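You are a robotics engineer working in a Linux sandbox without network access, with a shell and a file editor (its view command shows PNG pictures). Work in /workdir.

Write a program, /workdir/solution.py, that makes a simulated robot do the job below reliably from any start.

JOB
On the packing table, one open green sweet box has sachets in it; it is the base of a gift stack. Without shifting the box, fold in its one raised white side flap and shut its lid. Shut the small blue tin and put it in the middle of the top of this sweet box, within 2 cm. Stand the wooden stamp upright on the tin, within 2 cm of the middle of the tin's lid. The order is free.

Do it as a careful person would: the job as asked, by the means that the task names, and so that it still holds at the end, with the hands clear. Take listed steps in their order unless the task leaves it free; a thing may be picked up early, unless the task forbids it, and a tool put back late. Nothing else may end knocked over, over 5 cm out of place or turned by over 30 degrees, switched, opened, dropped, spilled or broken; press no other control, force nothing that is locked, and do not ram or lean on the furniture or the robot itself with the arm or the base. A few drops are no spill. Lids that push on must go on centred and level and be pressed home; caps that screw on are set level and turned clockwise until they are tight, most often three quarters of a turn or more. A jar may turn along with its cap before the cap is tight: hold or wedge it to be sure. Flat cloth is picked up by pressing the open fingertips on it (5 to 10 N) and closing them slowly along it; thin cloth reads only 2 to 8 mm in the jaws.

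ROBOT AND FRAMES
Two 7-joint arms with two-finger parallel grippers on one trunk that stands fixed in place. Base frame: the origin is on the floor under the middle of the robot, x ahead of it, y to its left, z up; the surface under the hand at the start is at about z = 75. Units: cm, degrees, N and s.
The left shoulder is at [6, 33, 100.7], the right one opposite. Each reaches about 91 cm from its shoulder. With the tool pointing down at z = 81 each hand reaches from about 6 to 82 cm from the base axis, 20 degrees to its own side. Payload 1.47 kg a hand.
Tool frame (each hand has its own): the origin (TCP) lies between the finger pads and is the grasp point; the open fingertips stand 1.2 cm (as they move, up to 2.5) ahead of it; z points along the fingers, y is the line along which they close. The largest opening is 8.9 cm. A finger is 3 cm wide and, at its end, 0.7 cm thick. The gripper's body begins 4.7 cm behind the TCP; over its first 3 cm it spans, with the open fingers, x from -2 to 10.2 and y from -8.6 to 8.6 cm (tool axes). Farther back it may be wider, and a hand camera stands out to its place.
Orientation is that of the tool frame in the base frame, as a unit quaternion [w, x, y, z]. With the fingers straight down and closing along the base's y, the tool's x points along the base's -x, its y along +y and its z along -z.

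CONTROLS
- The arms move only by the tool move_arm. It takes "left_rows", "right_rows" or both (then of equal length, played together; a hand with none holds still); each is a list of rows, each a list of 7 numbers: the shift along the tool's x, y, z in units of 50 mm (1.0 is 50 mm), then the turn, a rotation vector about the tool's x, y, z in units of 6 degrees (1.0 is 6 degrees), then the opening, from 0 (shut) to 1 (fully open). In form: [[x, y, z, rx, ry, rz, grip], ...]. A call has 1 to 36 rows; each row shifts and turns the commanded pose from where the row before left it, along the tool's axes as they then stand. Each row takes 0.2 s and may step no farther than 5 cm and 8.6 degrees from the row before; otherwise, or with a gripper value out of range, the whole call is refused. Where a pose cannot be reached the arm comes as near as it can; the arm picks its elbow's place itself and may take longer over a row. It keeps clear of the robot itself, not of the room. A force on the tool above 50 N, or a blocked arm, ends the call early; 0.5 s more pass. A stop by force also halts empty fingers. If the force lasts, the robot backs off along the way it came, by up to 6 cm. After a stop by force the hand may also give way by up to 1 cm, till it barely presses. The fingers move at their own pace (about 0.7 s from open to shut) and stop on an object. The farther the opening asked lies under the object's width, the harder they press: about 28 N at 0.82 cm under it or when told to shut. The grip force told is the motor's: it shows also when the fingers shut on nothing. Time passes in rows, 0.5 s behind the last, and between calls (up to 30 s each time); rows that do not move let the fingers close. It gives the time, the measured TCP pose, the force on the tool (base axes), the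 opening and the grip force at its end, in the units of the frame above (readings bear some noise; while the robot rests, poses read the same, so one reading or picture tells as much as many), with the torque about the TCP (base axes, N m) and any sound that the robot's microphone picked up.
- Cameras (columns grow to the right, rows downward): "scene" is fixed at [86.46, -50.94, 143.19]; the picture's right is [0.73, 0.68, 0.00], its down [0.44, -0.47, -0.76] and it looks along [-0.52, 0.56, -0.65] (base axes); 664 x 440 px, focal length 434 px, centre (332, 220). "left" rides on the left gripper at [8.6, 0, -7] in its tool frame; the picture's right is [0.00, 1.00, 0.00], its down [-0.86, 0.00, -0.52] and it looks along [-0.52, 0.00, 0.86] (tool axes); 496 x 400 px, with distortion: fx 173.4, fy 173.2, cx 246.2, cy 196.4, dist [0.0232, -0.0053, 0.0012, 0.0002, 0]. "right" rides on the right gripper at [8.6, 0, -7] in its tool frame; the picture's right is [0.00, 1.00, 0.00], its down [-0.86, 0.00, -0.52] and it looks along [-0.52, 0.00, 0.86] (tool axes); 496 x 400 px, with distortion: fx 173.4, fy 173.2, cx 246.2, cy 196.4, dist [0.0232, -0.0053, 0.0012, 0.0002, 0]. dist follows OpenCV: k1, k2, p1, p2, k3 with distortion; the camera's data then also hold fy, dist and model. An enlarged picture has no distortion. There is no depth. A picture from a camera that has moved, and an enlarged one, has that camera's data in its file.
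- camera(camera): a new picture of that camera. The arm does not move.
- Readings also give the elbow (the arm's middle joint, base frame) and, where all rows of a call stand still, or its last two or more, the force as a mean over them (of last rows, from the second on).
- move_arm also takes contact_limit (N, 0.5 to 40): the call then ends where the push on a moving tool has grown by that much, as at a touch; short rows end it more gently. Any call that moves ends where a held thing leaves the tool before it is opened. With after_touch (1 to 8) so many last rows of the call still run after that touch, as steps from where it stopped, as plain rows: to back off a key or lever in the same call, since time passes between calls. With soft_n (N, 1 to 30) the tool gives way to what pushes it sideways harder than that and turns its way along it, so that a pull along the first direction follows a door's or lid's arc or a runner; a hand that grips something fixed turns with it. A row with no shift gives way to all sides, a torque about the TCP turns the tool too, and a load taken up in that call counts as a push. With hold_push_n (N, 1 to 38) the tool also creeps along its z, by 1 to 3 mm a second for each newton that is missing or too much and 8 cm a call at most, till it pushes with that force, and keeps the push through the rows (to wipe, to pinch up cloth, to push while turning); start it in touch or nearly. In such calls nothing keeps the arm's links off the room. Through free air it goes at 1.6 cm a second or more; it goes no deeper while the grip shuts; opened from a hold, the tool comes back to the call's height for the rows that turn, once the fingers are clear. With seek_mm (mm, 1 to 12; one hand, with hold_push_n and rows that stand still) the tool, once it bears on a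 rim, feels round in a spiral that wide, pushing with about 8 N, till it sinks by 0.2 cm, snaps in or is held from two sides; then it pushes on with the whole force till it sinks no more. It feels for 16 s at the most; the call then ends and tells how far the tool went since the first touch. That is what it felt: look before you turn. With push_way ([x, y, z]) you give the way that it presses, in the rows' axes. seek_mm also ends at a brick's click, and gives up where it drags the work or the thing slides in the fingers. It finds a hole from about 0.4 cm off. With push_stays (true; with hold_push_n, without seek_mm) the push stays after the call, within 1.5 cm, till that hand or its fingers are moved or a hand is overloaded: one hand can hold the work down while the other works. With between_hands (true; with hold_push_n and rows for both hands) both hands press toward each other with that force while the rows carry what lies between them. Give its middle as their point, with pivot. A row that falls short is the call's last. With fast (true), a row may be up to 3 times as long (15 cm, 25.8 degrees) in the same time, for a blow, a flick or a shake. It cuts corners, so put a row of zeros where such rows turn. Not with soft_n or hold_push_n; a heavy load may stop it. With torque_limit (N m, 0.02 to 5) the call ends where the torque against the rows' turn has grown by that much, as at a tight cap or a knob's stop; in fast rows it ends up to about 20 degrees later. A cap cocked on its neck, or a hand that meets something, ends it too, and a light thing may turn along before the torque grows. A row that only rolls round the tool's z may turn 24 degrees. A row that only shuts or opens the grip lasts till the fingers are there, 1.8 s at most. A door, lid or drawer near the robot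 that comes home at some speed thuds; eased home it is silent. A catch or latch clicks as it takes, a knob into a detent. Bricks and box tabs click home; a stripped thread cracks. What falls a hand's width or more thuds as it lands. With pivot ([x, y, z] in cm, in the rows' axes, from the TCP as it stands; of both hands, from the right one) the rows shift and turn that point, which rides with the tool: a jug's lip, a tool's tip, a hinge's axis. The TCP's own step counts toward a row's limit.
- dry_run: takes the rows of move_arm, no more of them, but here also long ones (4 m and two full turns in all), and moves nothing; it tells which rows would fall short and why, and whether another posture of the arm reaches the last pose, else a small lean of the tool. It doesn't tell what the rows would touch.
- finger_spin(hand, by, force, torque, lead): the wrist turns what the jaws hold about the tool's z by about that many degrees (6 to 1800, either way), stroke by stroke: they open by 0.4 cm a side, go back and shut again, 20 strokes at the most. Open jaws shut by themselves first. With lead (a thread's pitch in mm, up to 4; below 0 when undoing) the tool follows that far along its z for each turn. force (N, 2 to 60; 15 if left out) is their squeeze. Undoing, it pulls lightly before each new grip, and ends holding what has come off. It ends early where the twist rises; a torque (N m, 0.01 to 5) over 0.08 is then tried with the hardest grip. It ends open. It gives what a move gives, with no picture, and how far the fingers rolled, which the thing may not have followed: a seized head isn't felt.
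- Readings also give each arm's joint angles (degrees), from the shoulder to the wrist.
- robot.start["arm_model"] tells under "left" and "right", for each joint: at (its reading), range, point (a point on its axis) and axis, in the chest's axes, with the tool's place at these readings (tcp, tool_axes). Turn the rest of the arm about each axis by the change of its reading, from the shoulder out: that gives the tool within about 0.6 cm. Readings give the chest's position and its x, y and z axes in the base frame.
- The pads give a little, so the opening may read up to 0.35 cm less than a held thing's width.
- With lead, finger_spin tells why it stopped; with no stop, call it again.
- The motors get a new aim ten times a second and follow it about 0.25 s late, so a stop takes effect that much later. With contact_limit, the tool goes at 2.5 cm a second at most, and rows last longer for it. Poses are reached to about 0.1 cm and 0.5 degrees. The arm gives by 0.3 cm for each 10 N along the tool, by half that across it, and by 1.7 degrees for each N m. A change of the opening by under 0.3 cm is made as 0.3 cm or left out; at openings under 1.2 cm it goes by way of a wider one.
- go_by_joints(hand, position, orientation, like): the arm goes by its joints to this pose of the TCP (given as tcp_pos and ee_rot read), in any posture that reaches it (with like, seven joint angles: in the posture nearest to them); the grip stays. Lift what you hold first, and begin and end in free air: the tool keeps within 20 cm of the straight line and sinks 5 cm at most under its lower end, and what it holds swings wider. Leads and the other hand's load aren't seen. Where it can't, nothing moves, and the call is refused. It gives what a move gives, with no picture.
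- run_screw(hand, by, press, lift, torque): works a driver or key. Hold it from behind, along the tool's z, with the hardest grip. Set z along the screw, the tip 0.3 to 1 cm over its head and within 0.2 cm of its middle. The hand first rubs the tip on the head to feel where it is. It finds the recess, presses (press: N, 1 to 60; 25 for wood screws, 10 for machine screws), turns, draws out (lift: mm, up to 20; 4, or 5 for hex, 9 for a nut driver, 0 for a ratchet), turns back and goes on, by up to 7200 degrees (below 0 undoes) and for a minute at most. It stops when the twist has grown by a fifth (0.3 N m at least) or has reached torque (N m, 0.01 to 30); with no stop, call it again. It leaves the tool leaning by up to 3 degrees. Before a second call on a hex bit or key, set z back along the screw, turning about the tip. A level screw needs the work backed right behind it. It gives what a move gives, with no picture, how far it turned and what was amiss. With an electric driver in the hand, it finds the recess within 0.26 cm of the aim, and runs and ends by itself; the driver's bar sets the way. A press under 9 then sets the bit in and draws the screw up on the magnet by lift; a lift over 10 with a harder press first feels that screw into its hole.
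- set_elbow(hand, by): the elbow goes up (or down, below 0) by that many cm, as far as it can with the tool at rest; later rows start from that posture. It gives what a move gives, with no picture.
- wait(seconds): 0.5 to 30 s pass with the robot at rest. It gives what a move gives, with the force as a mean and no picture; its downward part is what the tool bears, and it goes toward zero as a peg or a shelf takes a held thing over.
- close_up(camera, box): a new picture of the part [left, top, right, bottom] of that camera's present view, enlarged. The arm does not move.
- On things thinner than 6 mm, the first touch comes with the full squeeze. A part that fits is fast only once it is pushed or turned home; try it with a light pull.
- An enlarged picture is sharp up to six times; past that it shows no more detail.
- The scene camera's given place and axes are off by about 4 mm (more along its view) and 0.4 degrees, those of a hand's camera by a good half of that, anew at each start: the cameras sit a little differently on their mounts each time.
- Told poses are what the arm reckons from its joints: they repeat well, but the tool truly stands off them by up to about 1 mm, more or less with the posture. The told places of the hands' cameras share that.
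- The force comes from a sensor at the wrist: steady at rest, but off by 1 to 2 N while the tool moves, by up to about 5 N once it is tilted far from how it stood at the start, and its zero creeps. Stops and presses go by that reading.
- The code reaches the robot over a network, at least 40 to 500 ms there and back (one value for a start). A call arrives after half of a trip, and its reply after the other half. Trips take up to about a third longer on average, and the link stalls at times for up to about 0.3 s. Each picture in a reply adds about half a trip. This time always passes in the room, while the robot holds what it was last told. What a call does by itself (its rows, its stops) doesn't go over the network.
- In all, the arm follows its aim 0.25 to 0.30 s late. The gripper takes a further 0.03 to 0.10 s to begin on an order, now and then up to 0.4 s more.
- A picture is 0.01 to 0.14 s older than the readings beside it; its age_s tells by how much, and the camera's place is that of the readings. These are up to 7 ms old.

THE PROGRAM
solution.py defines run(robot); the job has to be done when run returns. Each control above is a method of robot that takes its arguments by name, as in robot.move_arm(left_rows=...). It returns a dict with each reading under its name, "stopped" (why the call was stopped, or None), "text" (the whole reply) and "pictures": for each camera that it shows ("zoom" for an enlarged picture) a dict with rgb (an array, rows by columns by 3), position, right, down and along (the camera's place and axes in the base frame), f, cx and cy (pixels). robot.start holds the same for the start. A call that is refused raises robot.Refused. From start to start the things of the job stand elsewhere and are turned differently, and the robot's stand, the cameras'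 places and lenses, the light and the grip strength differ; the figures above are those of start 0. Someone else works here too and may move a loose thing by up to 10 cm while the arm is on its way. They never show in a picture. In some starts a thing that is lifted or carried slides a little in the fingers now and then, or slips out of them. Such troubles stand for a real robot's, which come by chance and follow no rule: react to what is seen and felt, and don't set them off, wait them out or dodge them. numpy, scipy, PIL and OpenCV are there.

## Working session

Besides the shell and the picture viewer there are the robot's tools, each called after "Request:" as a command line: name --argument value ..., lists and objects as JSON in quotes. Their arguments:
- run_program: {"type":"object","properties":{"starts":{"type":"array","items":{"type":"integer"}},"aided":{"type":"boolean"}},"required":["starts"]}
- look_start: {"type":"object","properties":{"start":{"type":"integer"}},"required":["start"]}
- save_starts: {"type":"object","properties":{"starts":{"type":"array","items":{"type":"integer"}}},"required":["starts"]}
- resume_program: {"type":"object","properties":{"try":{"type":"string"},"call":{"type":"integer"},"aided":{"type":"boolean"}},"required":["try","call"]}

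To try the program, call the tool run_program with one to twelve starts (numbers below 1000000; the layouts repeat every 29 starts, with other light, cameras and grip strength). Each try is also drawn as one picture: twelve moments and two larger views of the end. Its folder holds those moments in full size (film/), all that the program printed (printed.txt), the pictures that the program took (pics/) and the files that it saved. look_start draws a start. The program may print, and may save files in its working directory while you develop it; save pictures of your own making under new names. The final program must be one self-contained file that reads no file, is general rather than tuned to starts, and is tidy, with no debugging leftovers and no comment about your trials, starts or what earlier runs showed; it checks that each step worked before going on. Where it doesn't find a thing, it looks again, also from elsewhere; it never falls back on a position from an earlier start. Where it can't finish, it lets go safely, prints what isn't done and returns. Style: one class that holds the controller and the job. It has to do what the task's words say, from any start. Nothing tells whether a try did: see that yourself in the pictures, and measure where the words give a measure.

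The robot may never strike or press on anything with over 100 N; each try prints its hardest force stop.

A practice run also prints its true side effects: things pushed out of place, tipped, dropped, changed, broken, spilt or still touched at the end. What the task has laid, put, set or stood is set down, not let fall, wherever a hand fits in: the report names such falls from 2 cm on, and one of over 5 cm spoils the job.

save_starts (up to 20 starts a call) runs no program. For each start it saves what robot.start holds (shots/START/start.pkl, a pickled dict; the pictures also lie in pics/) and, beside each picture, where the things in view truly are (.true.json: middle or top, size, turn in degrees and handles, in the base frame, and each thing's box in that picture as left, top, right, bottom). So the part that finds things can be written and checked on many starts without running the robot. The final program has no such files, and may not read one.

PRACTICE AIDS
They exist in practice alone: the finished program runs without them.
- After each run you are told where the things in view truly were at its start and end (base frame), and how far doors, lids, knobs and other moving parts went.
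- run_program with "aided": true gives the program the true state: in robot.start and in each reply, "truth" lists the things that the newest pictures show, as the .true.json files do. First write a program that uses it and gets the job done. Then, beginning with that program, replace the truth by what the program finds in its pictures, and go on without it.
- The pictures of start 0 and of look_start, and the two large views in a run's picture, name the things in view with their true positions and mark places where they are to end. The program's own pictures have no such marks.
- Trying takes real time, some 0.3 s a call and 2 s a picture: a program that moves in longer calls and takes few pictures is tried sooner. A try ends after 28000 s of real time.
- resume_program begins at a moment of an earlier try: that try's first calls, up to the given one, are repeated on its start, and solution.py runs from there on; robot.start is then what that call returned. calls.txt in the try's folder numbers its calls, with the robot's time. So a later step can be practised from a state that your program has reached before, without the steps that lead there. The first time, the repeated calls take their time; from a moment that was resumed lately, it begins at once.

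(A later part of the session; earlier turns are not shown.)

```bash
        picture, pose = self.robot.start['pictures'][camera], np.eye(4)
        pose[:3] = np.transpose([picture[key] for key in ('right', 'down', 'along', 'position')])
        return pose

    def wide_view(self, camera):
        return self.view_of(self.robot.camera(camera=camera)['pictures'][camera])

    def close_view(self, camera, place, radius):
        """An enlarged view of the space round a place, or None if the camera doesn't face it."""
        lens = self.robot.start['pictures'][camera]
        size = np.array(lens['rgb'].shape[1::-1])
        local = placed(inv(self.camera_pose(camera)), place)
        centre = np.array([lens['cx'], lens['cy']]) + lens['f'] * local[:2] / max(local[2], 1e-3)
        if np.any(centre < 15) or np.any(centre > size - 15):
            return None
        half = size * np.clip(lens['f'] * radius * norm(local) / local[2] ** 2 / size[1], 1 / 12, 1 / 2)
        centre = np.clip(centre, half, size - half)
        box = [int(round(edge)) for edge in (*(centre - half), *(centre + half))]
        return self.view_of(self.robot.close_up(camera=camera, box=box)['pictures']['zoom'])

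    # ------------------------------------------------------------------ seeing the box

    def box_edges(self, flap, lid, gaps=(0.1, 0.25, 0.55)):
        """Pairs of points astride the box's edges; the first is lighter (kind 0) or greener (kind 1)."""
        cover = self.BOX_HINGE @ turn(y=lid)
        if lid > 40:
            tuck = cover @ shift(-11.97, 0, -1.11) @ turn(y=-lid)
            edges = [(shift(z=self.BOX_RIM), (-5.3, -6.5), (-5.3, 6.5), (1, 0), 0),
                     (tuck, (0, -5.5), (0, 5.5), (-1, 0), 0)]
            for side, angle in ((-1, flap), (1, 0)):
                crease = shift(0, 7.15 * side, self.BOX_RIM) @ turn(x=-side * angle)
                edges += [(crease, (-3.7, -2.6 * side), (3.5, -2.6 * side), (0, -side), 0),
                          (crease, (-4.4, -0.3 * side), (-4.05, -2.2 * side), (-1, 0), 0),
                          (cover, (-1, 7.15 * side), (-9, 7.15 * side), (0, -side), 0)]
        else:
            edges = [(cover, (-2.05, -7), (-2.05, 7), (1, 0), 0), (cover, (0, -7), (0, 7), (1, 0), 1),
                     (cover, (-10.55, 0), (-10.55, 6.5), (-1, 0), 1)]
            for side in (-1, 1):
                edges += [(cover, (-0.2, 7.15 * side), (-1.8, 7.15 * side), (0, side), 1),
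                          (cover, (-2.6, 7.15 * side), (-10.2, 7.15 * side), (0, side), 1)]
        firsts, seconds, kinds = [], [], []
        for frame, start, end, across, kind in edges:
            line = np.linspace((*start, 0), (*end, 0), 4 + int(norm(np.subtract(end, start))))
            for gap in gaps:
                firsts.append(placed(frame, line - gap * np.array([*across, 0])))
                seconds.append(placed(frame, line + gap * np.array([*across, 0])))
                kinds += [kind] * len(line)
        return np.vstack(firsts), np.vstack(seconds), np.array(kinds)

    def fit_box(self, view, around, span, yaws, flap, lid):
        """The box within a span of a place whose edges best match the view."""
        logs = np.log(view['rgb'] + 10)
        maps = np.array([logs.mean(2) / 0.5, (logs[..., 1] - logs[..., 0]) / 0.12])

        def match(places, yaw, edges):
            values = []
            for points in edges[:2]:
                uv = self.project(view, placed(turn(z=yaw), points) + places[:, None])
                index = [np.broadcast_to(edges[2], uv.shape[:2]), uv[..., 1], uv[..., 0]]
                values.append(map_coordinates(maps, index, order=1, mode='nearest'))
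            return np.tanh(values[0] - values[1]).mean(1)

        def angles(p):
            return (abs(p[3]), max(p[4], 41)) if lid > 40 else (0, min(p[4], 39))

        def cost(p):
            return -match(np.array([[*p[:2], self.TABLE]]), p[2], self.box_edges(*angles(p)))[0]

        places = block((-span, -span, 0), (span, span, 0), 0.8)[::2] + [*around[:2], self.TABLE]
        edges, starts = self.box_edges(flap, lid, [0.6]), []
        for yaw in yaws:
            scores = match(places, yaw, edges)
            starts.append((scores.max(), *places[scores.argmax(), :2], yaw, flap, lid))
        steps = np.vstack([np.zeros(5), np.diag([0.4, 0.4, 3, 15, 4])])
        fits = [minimize(cost, start[1:], method='Nelder-Mead',
                         options={'initial_simplex': start[1:] + steps, 'xatol': 0.05, 'fatol': 1e-4})
                for start in sorted(starts)[-3:]]
        best = min(fits, key=lambda fit: fit.fun)
        flap, lid = angles(best.x)
        return {'pose': shift(*best.x[:2], self.TABLE) @ turn(z=best.x[2]), 'flap': flap, 'lid': lid,
                'quality': -best.fun}

    def measure_box(self, camera, pose):
        """Measures the box near a pose; gives None if it isn't seen there."""
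        view = self.close_view(camera, placed(pose, (0, 0, 7)), 11)
        if view is None:
            return None
        yaws = heading(pose[:3, 0]) + np.arange(-12, 13, 6)
        fits = [self.fit_box(view, pose[:3, 3], 4, yaws, 15, lid) for lid in ([0] if self.box_shut else [66, 8])]
        best = max(fits, key=lambda fit: fit['quality'])
        return best if best['quality'] > 0.45 else None

    def search_box(self):
        for hand, *post in (('left', 40, 20, 33), ('left', 48, 12, 30), ('left', 34, 28, 30), ('right', 40, 0, 30)):
            if hand == 'right':
                self.make_way_for(hand)
            self.lookout(hand, *post)
            view = self.wide_view(hand)
            for lid in [0] if self.box_shut else [66, 8]:
                guess = self.fit_box(view, self.aim[hand][:3, 3] * [1, 0, 0] + [12, 18, 0], 22, range(-42, 73, 6), 30, lid)
                found = self.measure_box(hand, guess['pose'])
                if found:
                    self.seen['box'] = found
                    return
        raise RuntimeError('the sweet box was not found')

    def inspect_box(self):
        """Measures the box from close by, over its front."""
        for _ in range(3):
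            if 'box' not in self.seen:
                self.search_box()
            pose = self.seen['box']['pose']
            self.travel('left', pose @ shift(-5, 0, 27) @ down(0, 20))
            found = self.measure_box('left', pose)
            if not found:
                self.search_box()
                continue
            self.seen['box'] = found
            if distance(pose, found['pose']) < 2:
                return found
        raise RuntimeError('the sweet box could not be measured')

    # ------------------------------------------------------------------ seeing tin and stamp

    @staticmethod
    def colour_map(view, thing):
        """From 0 to 1: how clearly each pixel has the blue of the tin or the wood of the stamp."""
        r, g, b = np.moveaxis(view['rgb'], 2, 0)
        if thing == 'tin':
            lead = np.minimum((b - r - 3) / (b + r + 10) - 0.09, (b - g - 2) / (b + g + 10) - 0.06)
        else:
            lead = np.minimum((r - b - 3) / (r + b + 10) - 0.13, 2 * (r - g) / (r + g + 10) - 0.08)
        return np.clip(lead / 0.08, 0, 1)

    def patches(self, view, thing):
        """The middle pixels of patches with the thing's colour and size, the likeliest first."""
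        r, g, b = np.moveaxis(view['rgb'], 2, 0)
        _, index, stats, centres = cv2.connectedComponentsWithStats(np.uint8(self.colour_map(view, thing) > 0.7))
        patches = []
        for i in np.flatnonzero(stats[1:, cv2.CC_STAT_AREA] >= 12) + 1:
            place = self.on_level(view, centres[i], self.TABLE + self.MIDDLE[thing][2])
            area = stats[i, cv2.CC_STAT_AREA] * (norm(place - view['eye']) / view['f']) ** 2
            size = np.log(area / (60 if thing == 'tin' else 15))
            if 25 < place[0] < 108 and abs(place[1]) < 55 and abs(size) < 1.8:
                depth = np.mean((abs(r - b) / (g + 30) ** 2)[index == i])
                patches.append((depth * np.exp(-size ** 2 / 2), *centres[i]))
        return [np.array(patch[1:]) for patch in sorted(patches, reverse=True)]

    def outline_gap(self, view, thing, pose, lid, pixels):
        """How far each pixel lies outside the thing's silhouette, from which its label is cut out."""
        gap = np.min([outside(self.project(view, part), pixels) for part in self.parts(thing, pose, lid)], 0)
        if thing == 'tin':
            label, half = pose @ self.TIN_HINGE @ turn(y=-lid) @ shift(3.6, 0, 0.38), np.array([1.75, 3.3, 0.01])
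        else:
            label, half = pose @ shift(-1.45, 0, 1.1) @ turn(y=-90), np.array([0.78, 2.88, 0.01])
        if placed(inv(label), view['eye'])[2] > 0:
            gap = np.maximum(gap, -outside(self.project(view, placed(label, block(-half, half))), pixels))
        return gap

    def fit_thing(self, view, thing, starts, resting=True):
        """Fits the silhouette from each start (pose, lid angle) and gives the best fit.

        A resting thing only slides and spins on its level; any other is free in space.
        """
        middle = placed(starts[0][0], self.MIDDLE[thing])
        scale = view['f'] / norm(middle - view['eye'])
        cell = self.RADIUS[thing] * scale / 30
        pixels = self.project(view, middle) + cell * np.mgrid[-35:36, -35:36].reshape(2, -1).T
        own = self.colour_map(view, thing)
        unhidden = np.clip((view['rgb'].max(2) - 40) / 25, 0, 1)
        if thing == 'tin':
            unhidden *= 1 - self.colour_map(view, 'stamp')
        shown, weight = (map_coordinates(cv2.GaussianBlur(image, (0, 0), cell / 3), pixels.T[::-1], order=1)
                         for image in (own, np.maximum(own, unhidden)))

        def state(p, pose, lid, free):
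            q = np.zeros(7)
            q[free] = p - 1
            centre = placed(pose, self.MIDDLE[thing])
            return shift(*(centre + q[:3])) @ turn(*(12 * q[3:6])) @ shift(*-centre) @ pose, abs(lid + 12 * q[6])

        def misfit(p, *start):
            gap = self.outline_gap(view, thing, *state(p, *start), pixels)
            return np.r_[weight * (0.5 - 0.5 * np.tanh(gap / (0.7 * cell)) - shown), 0.5 * (p - 1)]

        fits = []
        for pose, lid in starts:
            free = ([0, 1, 5] if resting else [0, 1, 2, 3, 4, 5]) + [6] * bool(lid)
            fit = least_squares(misfit, np.ones(len(free)), args=(pose, lid, free), max_nfev=30, xtol=2e-3, ftol=2e-3)
            fits.append((fit.cost, state(fit.x, pose, lid, free)))
        pose, lid = min(fits, key=lambda fit: fit[0])[1]
        gap = self.outline_gap(view, thing, pose, lid, pixels)
        inside, border = gap < 0, (gap >= 0) & (gap < scale)
        total = max(weight[inside].sum() + shown[border].sum(), 0.7 * inside.sum(), 1)
        return {'pose': pose, 'lid': lid if lid > 8 else 0.0, 'quality': (weight * shown)[inside].sum() / total}

    def resting_starts(self, view, thing, pixel):
        """The ways in which a thing seen at a pixel can rest on the table, the box or the tin."""
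        quarters = (0, 90, 180, 270)
        if thing == 'tin':
            rests = [(np.eye(4), 0, (0, 60, 120)), (np.eye(4), 50, quarters)]
        else:
            rests = [(rest, 0, quarters) for rest in (np.eye(4), shift(z=1.46) @ turn(y=90),
                                                      shift(z=1.46) @ turn(y=-90), shift(z=3.35) @ turn(x=108))]
        levels = [self.TABLE]
        for name, top in (('box', self.BOX_TOP), ('tin', self.TIN_TOP)):
            if name != thing and name in self.seen:
                under = self.seen[name]['pose']
                if norm(self.on_level(view, pixel, under[2, 3] + top + 2)[:2] - under[:2, 3]) < 9:
                    levels.append(under[2, 3] + top)
        starts = []
        for level in levels:
            for rest, lid, yaws in rests:
                for yaw in yaws:
                    middle = placed(turn(z=yaw) @ rest, self.MIDDLE[thing])
                    place = self.on_level(view, pixel, level + middle[2]) - middle
                    starts.append((shift(*place) @ turn(z=yaw) @ rest, lid))
        return starts

    def measure(self, camera, thing, place, expected=None):
        """Measures a thing near a place; gives None if it isn't clearly seen there."""
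        view = self.close_view(camera, place, self.RADIUS[thing] + 2)
        if view is None:
            return None
        if expected:
            found = self.fit_thing(view, thing, [(expected['pose'], lid) for lid in {expected['lid'], 0.0}])
            if found['quality'] > 0.8:
                return found
        patches = self.patches(view, thing)[:3]
        if not patches:
            return None
        pixel = min(patches, key=lambda patch: norm(patch - self.project(view, place)))
        starts = self.resting_starts(view, thing, pixel) + ([(expected['pose'], expected['lid'])] if expected else [])
        found = self.fit_thing(view, thing, starts)
        if 0.4 < found['quality'] < 0.7:
            centre = shift(*placed(found['pose'], self.MIDDLE[thing]))
            leans = [(0, 0), (40, 0), (-40, 0), (0, 40), (0, -40)]
            starts = [(centre @ turn(*lean) @ inv(centre) @ found['pose'], 0) for lean in leans]
            found = self.fit_thing(view, thing, starts, resting=False)
            return found if found['quality'] > 0.82 else None
        return found if found['quality'] >= 0.7 else None

    def locate(self, thing):
        """Finds a thing where it was last seen, or else anywhere on the table, also from elsewhere."""
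        last = self.seen.get(thing)
        place = placed(last['pose'], self.MIDDLE[thing]) if last else np.array([60, -15, self.TABLE])
        posts = [None, ('right', 40, 20, 33), ('right', 56, 18, 30), ('left', 48, 12, 30), ('right', 30, 10, 30)]
        for post in posts:
            if post:
                self.make_way_for(post[0])
                self.lookout(*post)
            cameras = sorted(('left', 'right', 'scene'), key=lambda c: norm(self.camera_pose(c)[:3, 3] - place))
            for camera in [post[0], 'scene'] if post else cameras:
                found = last and self.measure(camera, thing, place, last)
                if not found:
                    view = self.wide_view(camera)
                    spots = [self.on_level(view, pixel, self.TABLE + 3) for pixel in self.patches(view, thing)[:5]]
                    found = next(filter(None, (self.measure(camera, thing, spot) for spot in spots)), None)
                if found:
                    return self.remember(thing, found, camera)
        raise RuntimeError(f'the {thing} was not found')

    def remember(self, thing, found, camera):
        """Keeps a measurement, unless it merely confirms, from afar, one that was made from close by."""
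        last = self.seen.get(thing)
        found['close'] = distance(self.camera_pose(camera), found['pose']) < 32
        if not found['close'] and last and last.get('close') and self.agree(last, found, 1.5):
            return last
        self.seen[thing] = found
        return found

    @staticmethod
    def agree(one, other, tolerance):
        return (distance(one['pose'], other['pose']) < tolerance and abs(one['lid'] - other['lid']) < 10
                and norm(swing(one['pose'], other['pose'])) < 12)

    # ------------------------------------------------------------------ shutting the box

    def on_box_lid(self, angle, radius, over=0.0, across=0.0):
        return placed(self.BOX_HINGE @ turn(y=angle), (-radius, across, over))

    def fold_flap(self, box):
        def tip(x, z):
            return self.fingertip(box, (x, -5.6, z), down(0, 30), (1.5, 0))

        self.grip['left'] = 0.0
        self.move('left', tip(-9, 16), tip(-2.5, 8.8))
        self.move('left', tip(-2.5, 6.0), step=0.1, touch=2)
        self.move('left', tip(-2.5, 9), tip(-9, 16))

    def lower_lid(self, box, angle):
        """Strokes the lid down till it stands ajar, with room for its tongue to swing in."""
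        def tip(lid, over):
            return self.fingertip(box, self.on_box_lid(lid, 8.5, over), down(), (1.5, 0))

        self.grip['left'] = 0.0
        self.move('left', shift(z=6) @ tip(angle, 2), tip(angle, 1.5))
        self.move('left', *[tip(lid, 0.05) for lid in np.linspace(angle + 2, 12, 15)], step=0.6)
        self.move('left', tip(12, 3))

    def tuck_lid(self, box, depth, force_shut):
        """Shuts the lid with its tongue inside the front wall.

        The light box would slide away, so the left hand backs it while the right one bends the
        tongue in and then pins the rim. The left hand leans on the lid, the right one draws back,
        and the tongue slips in behind the wall.
        """
        def back(x, y, z):
            return self.fingertip(box, (x, y, z), down(0, -20, 25), (1.5, 0))

        def top(lid, over=0.0):
            return self.fingertip(box, self.on_box_lid(lid, 5.5, over, 3.5), down(0, -20, 25), (-1.5, 0.7))

        def front(x, y, z):
            return self.fingertip(box, (x, y, z), down(0, 14, -20), (-1.5, -0.7))

        self.grip = {'left': 0.0, 'right': 0.0}
        self.move('left', back(8, 0, 14), back(6.5, 0, 5.7))
        self.move('left', back(5.45, 0, 5.7), step=0.25)
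        self.move('right', front(-12, -6, 18), front(-7.8, 0, 7.1))
        self.move('right', front(-depth, 0, 7.1), step=0.2)
        self.move('right', front(-depth, 0, 6.1), step=0.05, touch=3)
        self.move('right', shift(z=-0.15) @ self.aim['right'])
        self.move('left', back(6.3, 0, 5.7), back(6.3, 3, 10.5), top(22, 0.8), step=2)
        self.move('left', top(15), top(10), top(4), step=0.07, touch=3)
        push = [float(v) for v in -self.aim['left'][2, :3]]
        self.play('left', [[0.0] * 7] * 2, hold_push_n=3, push_way=push, push_stays=True)
        self.move('right', front(-depth - 0.05, 0, 6.9), front(-depth - 0.5, 0, 7.0), step=0.06)
        self.move('right', front(-8, 0, 8), front(-12, -6, 18))
        self.aim['left'] = self.pose('left')
        if force_shut or placed(inv(top(0)), self.aim['left'][:3, 3])[2] > -0.5:
            self.move('left', top(0, -0.8), step=0.06, touch=5)
        self.move('left', shift(z=4) @ self.aim['left'])
        self.lookout('right')

    def shut_box(self):
        depths = [4.8, 4.7, 4.6]
        for _ in range(8):
            box = self.inspect_box()
            if box['lid'] < 3.5:
                self.box_shut, box['lid'] = True, 0.0
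                return self.lookout('left')
            if box['lid'] > 40 and box['flap'] > 15:
                self.fold_flap(box['pose'])
            elif box['lid'] > 20:
                self.lower_lid(box['pose'], box['lid'])
            elif depths:
                self.tuck_lid(box['pose'], depths.pop(0), force_shut=not depths)
        raise RuntimeError('the sweet box would not shut')

    # ------------------------------------------------------------------ shutting the tin

    def tin_strokes(self, tin, yaw):
        """Tool poses that stroke the tin's lid down from above, and last the press on its catch."""
        def tip(lid, over):
            point = placed(self.TIN_HINGE @ turn(y=-lid), (6.8, 0, over))
            return self.fingertip(tin['pose'], point, down(yaw), (0, -0.7 * np.sign(yaw)))

        strokes = [shift(z=4) @ tip(tin['lid'], 1.5), tip(tin['lid'], 1.5)]
        return strokes + [tip(lid, 0.4) for lid in np.linspace(tin['lid'] + 5, 6, 11)] + [tip(0, -1.3)]

    def shut_tin(self):
        tin = self.seen['tin']
        options = sorted((self.strain(hand, self.tin_strokes(tin, yaw)[0]), hand, yaw)
                         for hand in self.SIDE for yaw in (-90, 90))
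        for _, hand, yaw in options:
            hover, strokes = tin['pose'] @ shift(z=16) @ down(yaw), self.tin_strokes(tin, yaw)
            if all(self.hand_fits(pose, 0, 'tin') for pose in strokes[:-1]):
                self.make_way_for(hand)
                if self.reaches(hand, self.route(hand, hover) + strokes):
                    break
        else:
            raise RuntimeError('no hand reaches the lid of the tin')
        self.travel(hand, hover)
        if not self.agree(tin, self.locate('tin'), 2):
            return
        strokes, clicks = self.tin_strokes(self.seen['tin'], yaw), self.clicks
        self.grip[hand] = 0.0
        self.move(hand, *strokes[:2], touch=8)
        self.move(hand, *strokes[2:-1], step=0.6, touch=15)
        for force in (10, 18, 28, 40):
            if self.clicks > clicks or not self.move(hand, strokes[-1], step=0.06, touch=force):
                break
        self.move(hand, shift(z=3) @ self.aim[hand])
        self.grip[hand] = 1.0
        self.move(hand, hover)
        self.tin_shut = self.locate('tin')['lid'] == 0 and (self.clicks > clicks or force == 40)

    # ------------------------------------------------------------------ picking and placing

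    def grasps(self, thing):
        """Grasp poses for a thing as it now rests, each with a cost that ranks them."""
        pose = self.seen[thing]['pose']
        if thing == 'tin':
            for yaw in (-90, 90):
                for pitch in range(-45, 46, 15):
                    height = 0.25 + 1.86 * np.cos(np.radians(pitch)) + 1.5 * abs(np.sin(np.radians(pitch)))
                    for off in (0, -2, 2):
                        yield abs(pitch) / 8 + 2 * abs(off), pose @ shift(0, off, height) @ down(yaw, pitch)
            return
        knob = placed(pose, self.STAMP_KNOB)
        if tilt(pose) < 45:
            for yaw in range(0, 360, 15):
                for pitch, cost in ((30, 0), (45, 0.7), (15, 1), (0, 2), (-20, 5), (-40, 5), (-55, 6)):
                    yield cost, shift(*knob) @ down(yaw, pitch) @ shift(z=-0.4)
        else:
            for yaw in heading(pose[:3, 2]) + np.array([0, 180]):
                for pitch, depth in ((0, 1.3), (-20, 1.8), (20, 1.8), (-35, 2.1), (35, 2.1)):
                    yield abs(pitch) / 15, shift(*knob) @ down(yaw, pitch) @ shift(z=-depth)

    def carry_path(self, thing, start, end, hold):
        """Poses of the thing on its way: just over the table, round or over what stands there."""
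        load = np.vstack(self.parts(thing, np.eye(4)) + [placed(hold, np.vstack(self.hand_shape(self.GRASP_WIDTH[thing])))])
        if thing == 'tin':
            load = np.vstack([load, block((-3.6, -5.5, 0), (3.6, 5.5, 0), 2)])
        way = end[:2, 3] - start[:2, 3]
        across = np.array([-way[1], way[0]]) / max(norm(way), 15)
        paths = []
        for bulge in (0, -5, 5, -10, 10):
            path = glide(start, end, 3, 12)
            for pose, t in zip(path, np.linspace(0, 1, len(path))):
                pose[:2, 3] += bulge * np.sin(np.pi * t) * across
            levels = [pose[2, 3] + 1.5 - self.headroom(placed(pose, load), 2, thing, self.TABLE + 1.7) for pose in path]
            for pose, level in zip(path, maximum_filter1d(levels, 3)):
                pose[2, 3] = level
            paths.append((np.mean(levels) + abs(bulge) / 20, path))
        return min(paths, key=lambda path: path[0])[1]

    def plan(self, thing, goal):
        """Chooses a hand, its hold on the thing and the thing's path, such that all can be reached."""
        start, options = self.seen[thing]['pose'], []
        for cost, grasp in self.grasps(thing):
            hold = inv(start) @ grasp
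            for hand in self.SIDE:
                effort = cost + self.strain(hand, grasp)
                for yaw in range(0, 360, 15) if effort < 25 else ():
                    end = goal @ turn(z=yaw)
                    extra = norm(swing(start, end)) / 40 + 3 * (thing == 'tin' and yaw % 180 != 0)
                    options.append((effort + extra + self.strain(hand, end @ hold), hand, hold, end))
        tried = []
        for _, hand, hold, end in sorted(options, key=lambda option: option[0]):
            if any(hand == other and norm(swing(hold, old_hold)) < 12 and norm(swing(end, old_end)) < 35
                   for other, old_hold, old_end in tried):
                continue
            grasp, release = start @ hold, end @ hold
            poses = [pose @ shift(z=-back) for pose in (grasp, release) for back in (0, 4, 8)]
            if not all(self.hand_fits(pose, width, thing) for pose in poses for width in (8.9, self.GRASP_WIDTH[thing])):
                continue
            self.make_way_for(hand)
            path = self.carry_path(thing, start, end, hold)
            poses = self.route(hand, grasp @ shift(z=-12)) + [grasp] + [pose @ hold for pose in path]
            if self.reaches(hand, poses + [release, release @ shift(z=-12)]):
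                return hand, hold, end
            tried.append((hand, hold, end))
            if len(tried) == 25:
                break
        raise RuntimeError(f'no hand can take the {thing} to its place')

    def pick(self, hand, thing, hold):
        """Takes the thing, watching it on the way in. Gives False if it no longer lies as planned."""
        planned = self.seen[thing]
        self.grip[hand] = 1.0
        self.travel(hand, planned['pose'] @ hold @ shift(z=-12))
        if not self.agree(planned, self.locate(thing), 2):
            return False
        planned = self.seen[thing]
        self.move(hand, planned['pose'] @ hold @ shift(z=-5.5), step=2)
        check = self.measure(hand, thing, placed(planned['pose'], self.MIDDLE[thing]), planned)
        if not check or not self.agree(planned, check, 1):
            self.move(hand, planned['pose'] @ hold @ shift(z=-12))
            return False
        if self.move(hand, planned['pose'] @ hold, step=0.5, touch=6):
            raise RuntimeError(f'the fingers met something on their way to the {thing}')
        if abs(self.fingers(hand, 0.0) - self.GRASP_WIDTH[thing]) > 0.7:
            raise RuntimeError(f'the fingers did not close on the {thing}')
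        self.held = hand
        return True

    def check_hold(self, hand, thing, hold):
        """Looks at the thing in the fingers and gives the hold as it now is."""
        if self.state[hand + '_gripper_width'] < 0.8:
            raise RuntimeError(f'the {thing} slipped out of the fingers')
        tool = self.pose(hand)
        expected = tool @ inv(hold)
        view = self.close_view(hand, placed(expected, self.MIDDLE[thing]), self.RADIUS[thing])
        slides = [shift(), shift(z=1.2), turn(y=20), turn(y=-20)]
        found = self.fit_thing(view, thing, [(tool @ slide @ inv(hold), 0) for slide in slides], resting=False)
        slid = distance(expected, found['pose']) > 0.7 or tilt(inv(expected) @ found['pose']) > 4
        return inv(found['pose']) @ tool if slid and found['quality'] > 0.75 else hold

    def transfer(self, thing, goal):
        """Sets a thing down at a goal, upright, and looks at how it stands."""
        hand, hold, end = self.plan(thing, goal)
        if not self.pick(hand, thing, hold):
            return
        path = self.carry_path(thing, self.seen[thing]['pose'], end, hold)
        climb = max(1, next(i for i, pose in enumerate(path) if pose[2, 3] > end[2, 3]))
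        for leg in filter(None, (path[:climb], path[climb:])):
            for pose in leg:
                self.seen[thing] = {'pose': pose, 'lid': 0.0}
            self.move(hand, *[pose @ hold for pose in leg], step=1.6)
            hold = self.check_hold(hand, thing, hold)
        self.move(hand, shift(z=1.2) @ end @ hold, step=0.5, touch=4)
        for _ in range(3):
            self.move(hand, shift(z=-1.5) @ end @ hold, step=0.1, touch=2.5)
            if (self.aim[hand] @ inv(hold))[2, 3] < end[2, 3] + 0.7:
                break
        self.seen[thing] = {'pose': end, 'lid': 0.0}
        self.held = None
        self.fingers(hand, 1.0)
        self.move(hand, self.aim[hand] @ shift(z=-12), step=1.5)
        self.locate(thing)

    def let_go(self):
        """Sets down what a hand still holds, and lifts the hands clear."""
        for hand in self.SIDE:
            self.aim[hand] = self.pose(hand)
            if self.held == hand and self.state[hand + '_gripper_width'] > 0.8:
                self.move(hand, shift(z=self.TABLE - self.aim[hand][2, 3]) @ self.aim[hand], step=0.2, touch=3)
            if self.state[hand + '_gripper_width'] > 0.8:
                self.fingers(hand, 1.0)
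            if self.held == hand:
                self.held = None
            if self.aim[hand][2, 3] < self.TABLE + 20:
                self.move(hand, shift(z=2) @ self.aim[hand] @ shift(z=-10), step=2)
                self.fingers(hand, 1.0)

    # ------------------------------------------------------------------ the job

    def top_of(self, thing):
        return self.seen[thing]['pose'] @ shift(z=self.BOX_TOP if thing == 'box' else self.TIN_TOP)

    def stands_on(self, thing, support, tolerance=1.3):
        if thing not in self.seen or support not in self.seen:
            return False
        offset = inv(self.top_of(support)) @ self.seen[thing]['pose']
        return norm(offset[:2, 3]) < tolerance and abs(offset[2, 3]) < 1 and tilt(offset) < 10

    def missing(self):
        """The parts of the job that are not done."""
        parts = {'folding in the flap and shutting the box': self.box_shut,
                 'shutting the tin': self.tin_shut,
                 'putting the tin in the middle of the box': self.stands_on('tin', 'box'),
                 'standing the stamp in the middle of the tin': self.stands_on('stamp', 'tin')}
        return [part for part, done in parts.items() if not done]

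    def take_stock(self):
        """Looks at all three things again."""
        if 'box' in self.seen and self.box_shut:
            last = self.seen['box']
            camera = min(self.SIDE, key=lambda hand: distance(self.pose(hand), last['pose']))
            found = self.measure_box(camera, last['pose'])
            if not found or not self.agree(last, found, 1.2):
                self.make_way_for('left')
                self.inspect_box()['lid'] = 0.0
        if self.locate('tin')['lid']:
            self.tin_shut = False
        self.locate('stamp')

    def next_step(self):
        if not self.box_shut:
            self.shut_box()
        elif not self.tin_shut:
            self.shut_tin()
        elif not self.stands_on('tin', 'box'):
            self.transfer('tin', self.top_of('box'))
        else:
            self.transfer('stamp', self.top_of('tin'))

    def run(self):
        for hand in self.SIDE:
            self.lookout(hand)
        trouble = None
        for _ in range(16):
            try:
                if trouble:
                    self.let_go()
                    trouble = None
                self.take_stock()
                if not self.missing():
                    break
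                self.next_step()
            except (RuntimeError, self.robot.Refused) as error:
                trouble = error
                print('Trouble:', error)
        try:
            self.let_go() if trouble else None
            for hand in self.SIDE:
                if self.aim[hand][2, 3] < self.TABLE + 32:
                    self.lookout(hand)
        except (RuntimeError, self.robot.Refused) as error:
            print('Trouble:', error)
        print('Not done: ' + '; '.join(self.missing()) if self.missing() else 'The gift stack is built.')


def run(robot):
    GiftStack(robot).run()
E
cat > dev.py <<'E'


# ======================= practice wrapper =======================
import pickle, time, traceback
LOG=open('log.txt','w')
def log(*a): print(*a,file=LOG,flush=True)
NAMES={'ink pad':'tin','rubber stamp':'stamp','packed sweet box':'box','right packed box lid':'lid','right packed box tuck flap':'tuck','right packed box right dust flap':'flap','ink pad lid':'tinlid'}
class Spy:
    def __init__(s,robot):
        s.r=robot; s.start=robot.start; s.Refused=robot.Refused; s.truth={}; s.prev={}; s.shots=[]; s.n=0; s.note(robot.start); s.tag=''
    def note(s,rep):
        for t in rep.get('truth') or []: s.truth[t['name']]=t
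        now={NAMES[n]:(t['now'] if 'now' in t else (*t['centre'],t['yaw'],t['tilt'])) for n,t in s.truth.items() if n in NAMES}
        ch={k:v for k,v in now.items() if s.prev.get(k)!=v}; s.prev=now
        return ' '.join(f'{k}={v}'.replace(' ','') for k,v in ch.items())
    def __getattr__(s,name):
        def call(**kw):
            rep=getattr(s.r,name)(**kw); s.n+=1; ch=s.note(rep)
            extra=' '.join(l for l in rep['text'].split('\n') if not l.startswith(('t:','left_','right_','chest','stopped')) and 'joints allow' not in l)
            if name=='move_arm':
                h='left' if 'left_rows' in kw else 'right'; st=rep['stopped'] or ''
                log(s.n,h[0],rep['t'],rep[h+'_tcp_pos'],'F',rep[h+'_ft_force'],'w',rep[h+'_gripper_width'],'TOUCH' if 'as much as' in st else st[:90],extra[:150],ch)
            elif name=='dry_run': log(s.n,'dry',list(kw)[0][0],rep['text'][:170].replace('\n',' '))
            elif rep.get('pictures'):
                for k,p in rep['pictures'].items():
                    s.shots.append(dict(n=s.n,tag=f'{s.n} {s.tag}',cam=kw['camera'],pic=dict(p,rgb=cv2.imencode('.png',p['rgb'])[1]),truth=dict(s.truth)))
                if ch: log(s.n,'  pic',ch)
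            else: log(s.n,name,extra[:150],ch)
            return rep
        return call
    def true(s,thing):
        t=s.truth.get({'tin':'ink pad','stamp':'rubber stamp','box':'packed sweet box'}[thing])
        return None if t is None else np.array(t['centre'])
class Dev(GiftStack):
    def say(s,what,thing,f):
        if not f: return log(s.robot.n,'   ',what,thing,None)
        c=s.robot.true(thing); m=placed(f['pose'],(0,0,dict(tin=.7,stamp=3.9,box=3.3)[thing]))
        log(s.robot.n,'   ',what,thing,m.round(1),'yaw %.0f tilt %.0f lid %.1f q %.2f'%(heading(f['pose'][:3,0]),tilt(f['pose']),f['lid'],f['quality']),'flap %.0f'%f['flap'] if 'flap' in f else '','' if c is None else 'err %.2f'%norm(m-c))
    def measure(s,camera,thing,*a):
        s.robot.tag=thing; f=super().measure(camera,thing,*a); s.say(camera,thing,f); return f
    def measure_box(s,camera,*a):
        s.robot.tag='box'; f=super().measure_box(camera,*a); s.say(camera,'box',f); return f
    def fit_thing(s,view,thing,starts,resting=True):
        f=super().fit_thing(view,thing,starts,resting)
        if s.held: s.say('inhand',thing,f)
        elif f['quality']<=.8: s.say('weak%d'%len(starts),thing,f)
        return f
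    def check_hold(s,hand,thing,hold):
        s.robot.tag='hold'; h=super().check_hold(hand,thing,hold)
        if h is not hold: log('    SLID',(inv(hold)@h)[:3,3].round(2),swing(hold,h).round(0))
        return h
    def plan(s,thing,goal):
        t=time.process_time(); hand,hold,end=r=super().plan(thing,goal); g=s.seen[thing]['pose']@hold; e=end@hold
        log('    plan',hand,'grasp yaw %.0f tilt %.0f release yaw %.0f tilt %.0f cpu %.1f'%(heading(g[:3,1])-90,180-tilt(g),heading(e[:3,1])-90,180-tilt(e),time.process_time()-t)); return r
for _n in ('fold_flap','lower_lid','tuck_lid','shut_tin','transfer','let_go','take_stock','search_box'):
    def _w(n):
        def f(s,*a,**k):
            log('==',n,*[x for x in a if isinstance(x,(str,float))])
            try: return getattr(GiftStack,n)(s,*a,**k)
            except RuntimeError as e: log('!! ',e); raise
        return f
    setattr(Dev,_n,_w(_n))
def run(robot):
    spy=Spy(robot)
    try: Dev(spy).run()
    except Exception: log(traceback.format_exc()); raise
    finally: pickle.dump(spy.shots,open('shots.pkl','wb'))
E
cat main.py dev.py > solution.py; python -c "import main"; grep -n -B2 -A8 "dry_run" base.py e*.py | head -50; cat runs/00[3-9]*/printed.txt | grep -i -m6 "fall short\|reach"
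```

```text
e1.py-18-    robot.close_up(camera='scene',box=[280,250,380,340])
e1.py-19-    robot.close_up(camera='scene',box=[365,360,455,430])
e1.py:20:    print(robot.dry_run(right_rows=s.rows('right',[([95,-24,82],tool(0))]))['text'])
right hand would fall short: row 5, 6, 7, 8, 9, 10, 11 (row 5: the arm is stretched; short by 1.3 cm and 1.0 degrees; no clear posture reaches the last pose from here)
go r t 7.4 aim [ 71.9 -10.3  83.9] err [-1.47 -1.08  9.26] 14.2 F [0.2, -0.4, 0.2] w 8.88  ['right hand out of reach, approached as far as the arm can: row 11 (row 11: the arm is stretched; short by 0.9 cm and 7.0 degrees)']
go r t 8.4 aim [48.2 -3.3 85.7] err [22.25 -8.1   7.5 ] 21.0 F [0.1, -0.1, 0.1] w 8.88  ['right hand out of reach, approached as far as the arm can: row 1 (row 1: the arm is stretched; short by 2.1 cm and 7.0 degrees)']
```

Request:
run_program --starts '[1,2,12,27]' --aided true

```text
start 1: the program ran to its end; ended at 332 s after 153 calls; force stops 0; side effects: none; picture: runs/013_start1/film.png
truly, at the start (base frame, cm): right packed box right dust flap middle [55.7, 10.5, 82.2], turned to 29.9 degrees (shut 0.0, open 150.0); right packed box lid middle [56.9, 17.2, 86.5], turned to 66.0 degrees (shut 0.0, open 115.0); ink pad lid middle [47.5, -11.8, 79.3], turned to 49.9 degrees (shut 0.0, open 135.0); ink pad middle [48.9, -11.9, 75.7], turned 86.0 degrees; right packed box top top [56.9, 17.2, 86.6], turned -75.0 degrees; rubber stamp middle [68.9, -33.2, 78.9], turned -94.0 degrees; right packed box tuck flap middle [54.0, 16.4, 91.7], turned to 62.1 degrees (shut 10.0, open 80.0); right packed box left dust flap middle [52.5, 22.1, 81.5], turned to -0.0 degrees (shut 0.0, open 150.0); sweet sachet middle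 [54.1, 16.5, 77.8], turned 16.0 degrees; packed sweet box middle [53.8, 16.3, 78.3], turned -75.0 degrees; sweet sachet middle [54.1, 16.5, 77.2], turned 16.0 degrees; sweet sachet middle [54.1, 16.5, 76.6], turned 16.0 degrees
truly, at the end (base frame, cm): right packed box right dust flap middle [59.7, 13.9, 81.5], turned to -0.0 degrees (shut 0.0, open 150.0); right packed box lid middle [56.5, 18.9, 81.7], turned to 0.6 degrees (shut 0.0, open 115.0); ink pad lid middle [56.4, 18.9, 83.3], turned to -0.0 degrees (shut 0.0, open 135.0); ink pad middle [56.2, 18.9, 82.4], turned 121.0 degrees; right packed box top top [56.4, 18.9, 81.8], turned -60.0 degrees; rubber stamp middle [56.4, 18.8, 87.4], turned -59.0 degrees; right packed box tuck flap middle [51.3, 15.9, 81.3], turned to 71.3 degrees (shut 10.0, open 80.0); right packed box left dust flap middle [53.7, 24.2, 81.5], turned to -0.0 degrees (shut 0.0, open 150.0); packed sweet box middle [56.4, 18.9, 78.3], turned -60.0 degrees; check scale tare button middle [48.5, -57.1, 76.9], slid to -0.0 (shut 0.0, open 0.2); check scale middle [57.1, -51.6, 75.9], turned -90.0 degrees; sweet sachet middle [65.2, 9.8, 75.3], turned 144.0 degrees; sweet sachet middle [70.9, 20.8, 75.8], turned -55.0 degrees
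truly, parts that move: right packed box right dust flap turns from 0 (shut) to 150 (open) degrees: 29.9 at the start, -0 to 29.9 on the way, -0 at the end; right packed box lid turns from 0 (shut) to 115 (open) degrees: 66 at the start, 0.3 to 66 on the way, 0.6 at the end; ink pad lid turns from 0 (shut) to 135 (open) degrees: 49.9 at the start, -0 to 49.9 on the way, -0 at the end; right packed box tuck flap turns from 10 (shut) to 80 (open) degrees: 62.1 at the start, -11 to 79 on the way, 71.3 at the end; right packed box left dust flap turns from 0 (shut) to 150 (open) degrees: -0 at the start, -0 to -0 on the way, -0 at the end; check scale tare button slides from 0 (shut) to 2 (open) mm: -0 at the start, -0 to -0 on the way, -0 at the end
Trouble: the right hand did not arrive (out of reach)
The gift stack is built.

start 2: the program ran to its end; ended at 203 s after 110 calls; force stops 0; side effects: none; picture: runs/013_start2/film.png
truly, at the start (base frame, cm): right packed box right dust flap middle [55.2, 16.6, 82.2], turned to 29.9 degrees (shut 0.0, open 150.0); right packed box lid middle [55.4, 23.3, 86.5], turned to 66.0 degrees (shut 0.0, open 115.0); ink pad lid middle [51.4, -2.9, 79.3], turned to 49.9 degrees (shut 0.0, open 135.0); ink pad middle [52.8, -2.8, 75.7], turned 95.0 degrees; right packed box top top [55.4, 23.3, 86.6], turned -66.0 degrees; rubber stamp middle [69.6, -27.0, 78.9], turned -85.0 degrees; right packed box tuck flap middle [52.7, 22.1, 91.7], turned to 62.1 degrees (shut 10.0, open 80.0); right packed box left dust flap middle [50.3, 27.5, 81.5], turned to -0.0 degrees (shut 0.0, open 150.0); sweet sachet middle [52.7, 22.2, 77.8], turned 25.0 degrees; packed sweet box middle [52.5, 22.0, 78.3], turned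 -66.0 degrees; sweet sachet middle [52.7, 22.2, 77.2], turned 25.0 degrees; sweet sachet middle [52.7, 22.2, 76.6], turned 25.0 degrees; sweet sachet middle [64.5, 17.4, 75.3], turned 153.0 degrees; sweet sachet middle [68.7, 29.2, 75.8], turned -46.0 degrees; sweet sachet middle [70.9, 25.0, 76.1], turned -36.0 degrees; sweet sachet middle [69.4, 38.2, 77.1], turned -62.0 degrees
truly, at the end (base frame, cm): right packed box lid middle [54.0, 22.8, 81.7], turned to 0.6 degrees (shut 0.0, open 115.0); ink pad lid middle [54.0, 22.6, 83.3], turned to -0.0 degrees (shut 0.0, open 135.0); ink pad middle [53.9, 22.5, 82.4], turned 117.0 degrees; right packed box top top [53.9, 22.8, 81.8], turned -63.0 degrees; rubber stamp middle [53.6, 21.8, 87.4], turned -48.0 degrees; right packed box left dust flap middle [51.5, 28.2, 81.5], turned to -0.0 degrees (shut 0.0, open 150.0); right packed box tuck flap middle [48.6, 20.1, 81.3], turned to 70.9 degrees (shut 10.0, open 80.0); packed sweet box middle [53.9, 22.8, 78.3], turned -63.0 degrees
truly, parts that move: right packed box right dust flap turns from 0 (shut) to 150 (open) degrees: 29.9 at the start, -0 to 29.9 on the way, -0 at the end; right packed box lid turns from 0 (shut) to 115 (open) degrees: 66 at the start, 0.3 to 66 on the way, 0.6 at the end; ink pad lid turns from 0 (shut) to 135 (open) degrees: 49.9 at the start, -0 to 49.9 on the way, -0 at the end; right packed box tuck flap turns from 10 (shut) to 80 (open) degrees: 62.1 at the start, 1.9 to 78.1 on the way, 70.9 at the end; right packed box left dust flap turns from 0 (shut) to 150 (open) degrees: -0 at the start, -0 to -0 on the way, -0 at the end; check scale tare button slides from 0 (shut) to 2 (open) mm: -0 at the start, -0 to -0 on the way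, -0 at the end
The gift stack is built.

start 12: the program ran to its end; ended at 268 s after 154 calls; force stops 0; side effects: none; picture: runs/013_start12/film.png
truly, at the start (base frame, cm): right packed box right dust flap middle [53.1, 7.3, 82.2], turned to 29.9 degrees (shut 0.0, open 150.0); right packed box lid middle [54.1, 14.0, 86.5], turned to 66.0 degrees (shut 0.0, open 115.0); ink pad lid middle [45.9, -11.5, 79.3], turned to 49.9 degrees (shut 0.0, open 135.0); ink pad middle [47.3, -11.6, 75.7], turned 88.0 degrees; right packed box top top [54.1, 14.0, 86.6], turned -73.0 degrees; rubber stamp middle [59.9, -2.3, 78.9], turned -92.0 degrees; right packed box tuck flap middle [51.2, 13.1, 91.7], turned to 62.1 degrees (shut 10.0, open 80.0); right packed box left dust flap middle [49.5, 18.8, 81.5], turned to -0.0 degrees (shut 0.0, open 150.0); sweet sachet middle [51.3, 13.2, 77.8], turned 18.0 degrees; packed sweet box middle [51.0, 13.0, 78.3], turned -73.0 degrees; sweet sachet middle [51.3, 13.2, 77.2], turned 18.0 degrees; sweet sachet middle [51.3, 13.2, 76.6], turned 18.0 degrees; sweet sachet middle [51.3, 13.2, 76.1], turned 18.0 degrees; sweet sachet middle [62.4, 7.0, 75.3], turned 146.0 degrees; sweet sachet middle [68.0, 18.1, 75.8], turned -53.0 degrees; sweet sachet middle [69.8, 27.0, 77.1], turned -69.0 degrees
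truly, at the end (base frame, cm): right packed box right dust flap middle [54.3, 7.9, 81.5], turned to -0.0 degrees (shut 0.0, open 150.0); right packed box lid middle [52.1, 13.4, 81.7], turned to 0.7 degrees (shut 0.0, open 115.0); ink pad lid middle [52.0, 13.4, 83.3], turned to -0.0 degrees (shut 0.0, open 135.0); ink pad middle [51.9, 13.3, 82.4], turned 110.0 degrees; right packed box top top [52.0, 13.4, 81.8], turned -70.0 degrees; rubber stamp middle [59.9, -2.3, 78.9], turned -92.0 degrees; right packed box tuck flap middle [46.4, 11.4, 81.3], turned to 68.9 degrees (shut 10.0, open 80.0); packed sweet box middle [52.0, 13.4, 78.3], turned -70.0 degrees; check scale tare button middle [48.3, -60.5, 76.9], slid to -0.0 (shut 0.0, open 0.2); check scale middle [56.7, -54.8, 75.9], turned -88.0 degrees; sweet sachet middle [62.4, 6.9, 75.3], turned 146.0 degrees; sweet sachet middle [68.0, 18.1, 75.8], turned -53.0 degrees; sweet sachet middle [69.8, 27.0, 77.1], turned -69.0 degrees; sweet sachet middle [70.8, 26.5, 77.6], turned -75.0 degrees; sweet sachet middle [69.7, 13.8, 76.1], turned -43.0 degrees; sweet sachet middle [70.5, 24.6, 76.5], turned -140.0 degrees
truly, parts that move: right packed box right dust flap turns from 0 (shut) to 150 (open) degrees: 29.9 at the start, -0 to 29.9 on the way, -0 at the end; right packed box lid turns from 0 (shut) to 115 (open) degrees: 66 at the start, 0.4 to 66 on the way, 0.7 at the end; ink pad lid turns from 0 (shut) to 135 (open) degrees: 49.9 at the start, -0 to 49.9 on the way, -0 at the end; right packed box tuck flap turns from 10 (shut) to 80 (open) degrees: 62.1 at the start, -0.5 to 76.4 on the way, 68.9 at the end; right packed box left dust flap turns from 0 (shut) to 150 (open) degrees: -0 at the start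, -0 to -0 on the way, -0 at the end; tuck flap turns from 0 (shut) to 90 (open) degrees: -0.3 at the start, -0.3 to -0.3 on the way, -0.3 at the end; tuck flap turns from 0 (shut) to 90 (open) degrees: -0 at the start, -0 to -0 on the way, -0 at the end; tuck flap turns from 0 (shut) to 90 (open) degrees: -0.3 at the start, -0.3 to -0.3 on the way, -0.3 at the end
Trouble: no hand can take the stamp to its place
Trouble: no hand can take the stamp to its place
Trouble: no hand can take the stamp to its place
Trouble: no hand can take the stamp to its place
Trouble: no hand can take the stamp to its place
Trouble: no hand can take the stamp to its place
Trouble: no hand can take the stamp to its place
Trouble: no hand can take the stamp to its place
Trouble: no hand can take the stamp to its place
Trouble: no hand can take the stamp to its place
Trouble: no hand can take the stamp to its place
Trouble: no hand can take the stamp to its place
Trouble: no hand can take the stamp to its place
Not done: standing the stamp in the middle of the tin

start 27: the program ran to its end; ended at 280 s after 138 calls; force stops 0; side effects: none; picture: runs/013_start27/film.png
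truly, at the start (base frame, cm): right packed box right dust flap middle [50.6, 20.7, 82.2], turned to 29.9 degrees (shut 0.0, open 150.0); right packed box lid middle [50.7, 27.5, 86.5], turned to 66.0 degrees (shut 0.0, open 115.0); ink pad lid middle [45.5, 0.7, 79.3], turned to 49.9 degrees (shut 0.0, open 135.0); ink pad middle [46.9, 0.9, 75.7], turned 96.0 degrees; right packed box top top [50.7, 27.5, 86.6], turned -65.0 degrees; rubber stamp middle [83.3, 8.7, 78.9], turned -84.0 degrees; right packed box tuck flap middle [48.0, 26.2, 91.7], turned to 62.1 degrees (shut 10.0, open 80.0); right packed box left dust flap middle [45.5, 31.6, 81.5], turned to -0.0 degrees (shut 0.0, open 150.0); sweet sachet middle [48.0, 26.4, 77.8], turned 26.0 degrees; packed sweet box middle [47.8, 26.1, 78.3], turned -65.0 degrees; sweet sachet middle [48.0, 26.4, 77.2], turned 26.0 degrees; sweet sachet middle [48.0, 26.4, 76.6], turned 26.0 degrees; sweet sachet middle [48.0, 26.4, 76.1], turned 26.0 degrees; sweet sachet middle [59.9, 21.6, 75.3], turned 153.0 degrees; sweet sachet middle [63.9, 33.5, 75.8], turned -45.0 degrees; sweet sachet middle [66.2, 29.4, 76.1], turned -36.0 degrees
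truly, at the end (base frame, cm): right packed box right dust flap middle [51.9, 21.6, 81.5], turned to -0.0 degrees (shut 0.0, open 150.0); right packed box lid middle [49.0, 26.8, 81.6], turned to -0.0 degrees (shut 0.0, open 115.0); ink pad lid middle [49.0, 26.8, 83.2], turned to -0.0 degrees (shut 0.0, open 135.0); ink pad middle [48.9, 26.7, 82.4], turned 117.0 degrees; right packed box top top [49.0, 26.8, 81.7], turned -63.0 degrees; rubber stamp middle [49.0, 26.8, 87.3], turned -32.0 degrees; right packed box tuck flap middle [44.4, 24.4, 80.7], turned to 9.9 degrees (shut 10.0, open 80.0); right packed box left dust flap middle [46.5, 32.2, 81.5], turned to -0.0 degrees (shut 0.0, open 150.0); packed sweet box middle [49.0, 26.8, 78.3], turned -63.0 degrees; check scale tare button middle [54.9, -47.2, 76.9], slid to -0.0 (shut 0.0, open 0.2); sweet sachet middle [60.0, 21.6, 75.3], turned 153.0 degrees; sweet sachet middle [63.9, 33.5, 75.8], turned -45.0 degrees; sweet sachet middle [66.2, 29.4, 76.1], turned -36.0 degrees; check scale middle [62.5, -40.3, 75.9], turned -80.0 degrees; sweet sachet middle [69.3, 25.3, 75.3], turned -31.0 degrees; sweet sachet middle [68.2, 33.8, 76.8], turned -89.0 degrees
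truly, parts that move: right packed box right dust flap turns from 0 (shut) to 150 (open) degrees: 29.9 at the start, -0 to 29.9 on the way, -0 at the end; right packed box lid turns from 0 (shut) to 115 (open) degrees: 66 at the start, -0 to 66 on the way, -0 at the end; ink pad lid turns from 0 (shut) to 135 (open) degrees: 49.9 at the start, -0 to 49.9 on the way, -0 at the end; right packed box tuck flap turns from 10 (shut) to 80 (open) degrees: 62.1 at the start, -5.1 to 62.1 on the way, 9.9 at the end; right packed box left dust flap turns from 0 (shut) to 150 (open) degrees: -0 at the start, -0 to -0 on the way, -0 at the end; check scale tare button slides from 0 (shut) to 2 (open) mm: -0 at the start, -0 to -0 on the way, -0 at the end
Trouble: the sweet box was not found
The gift stack is built.
```

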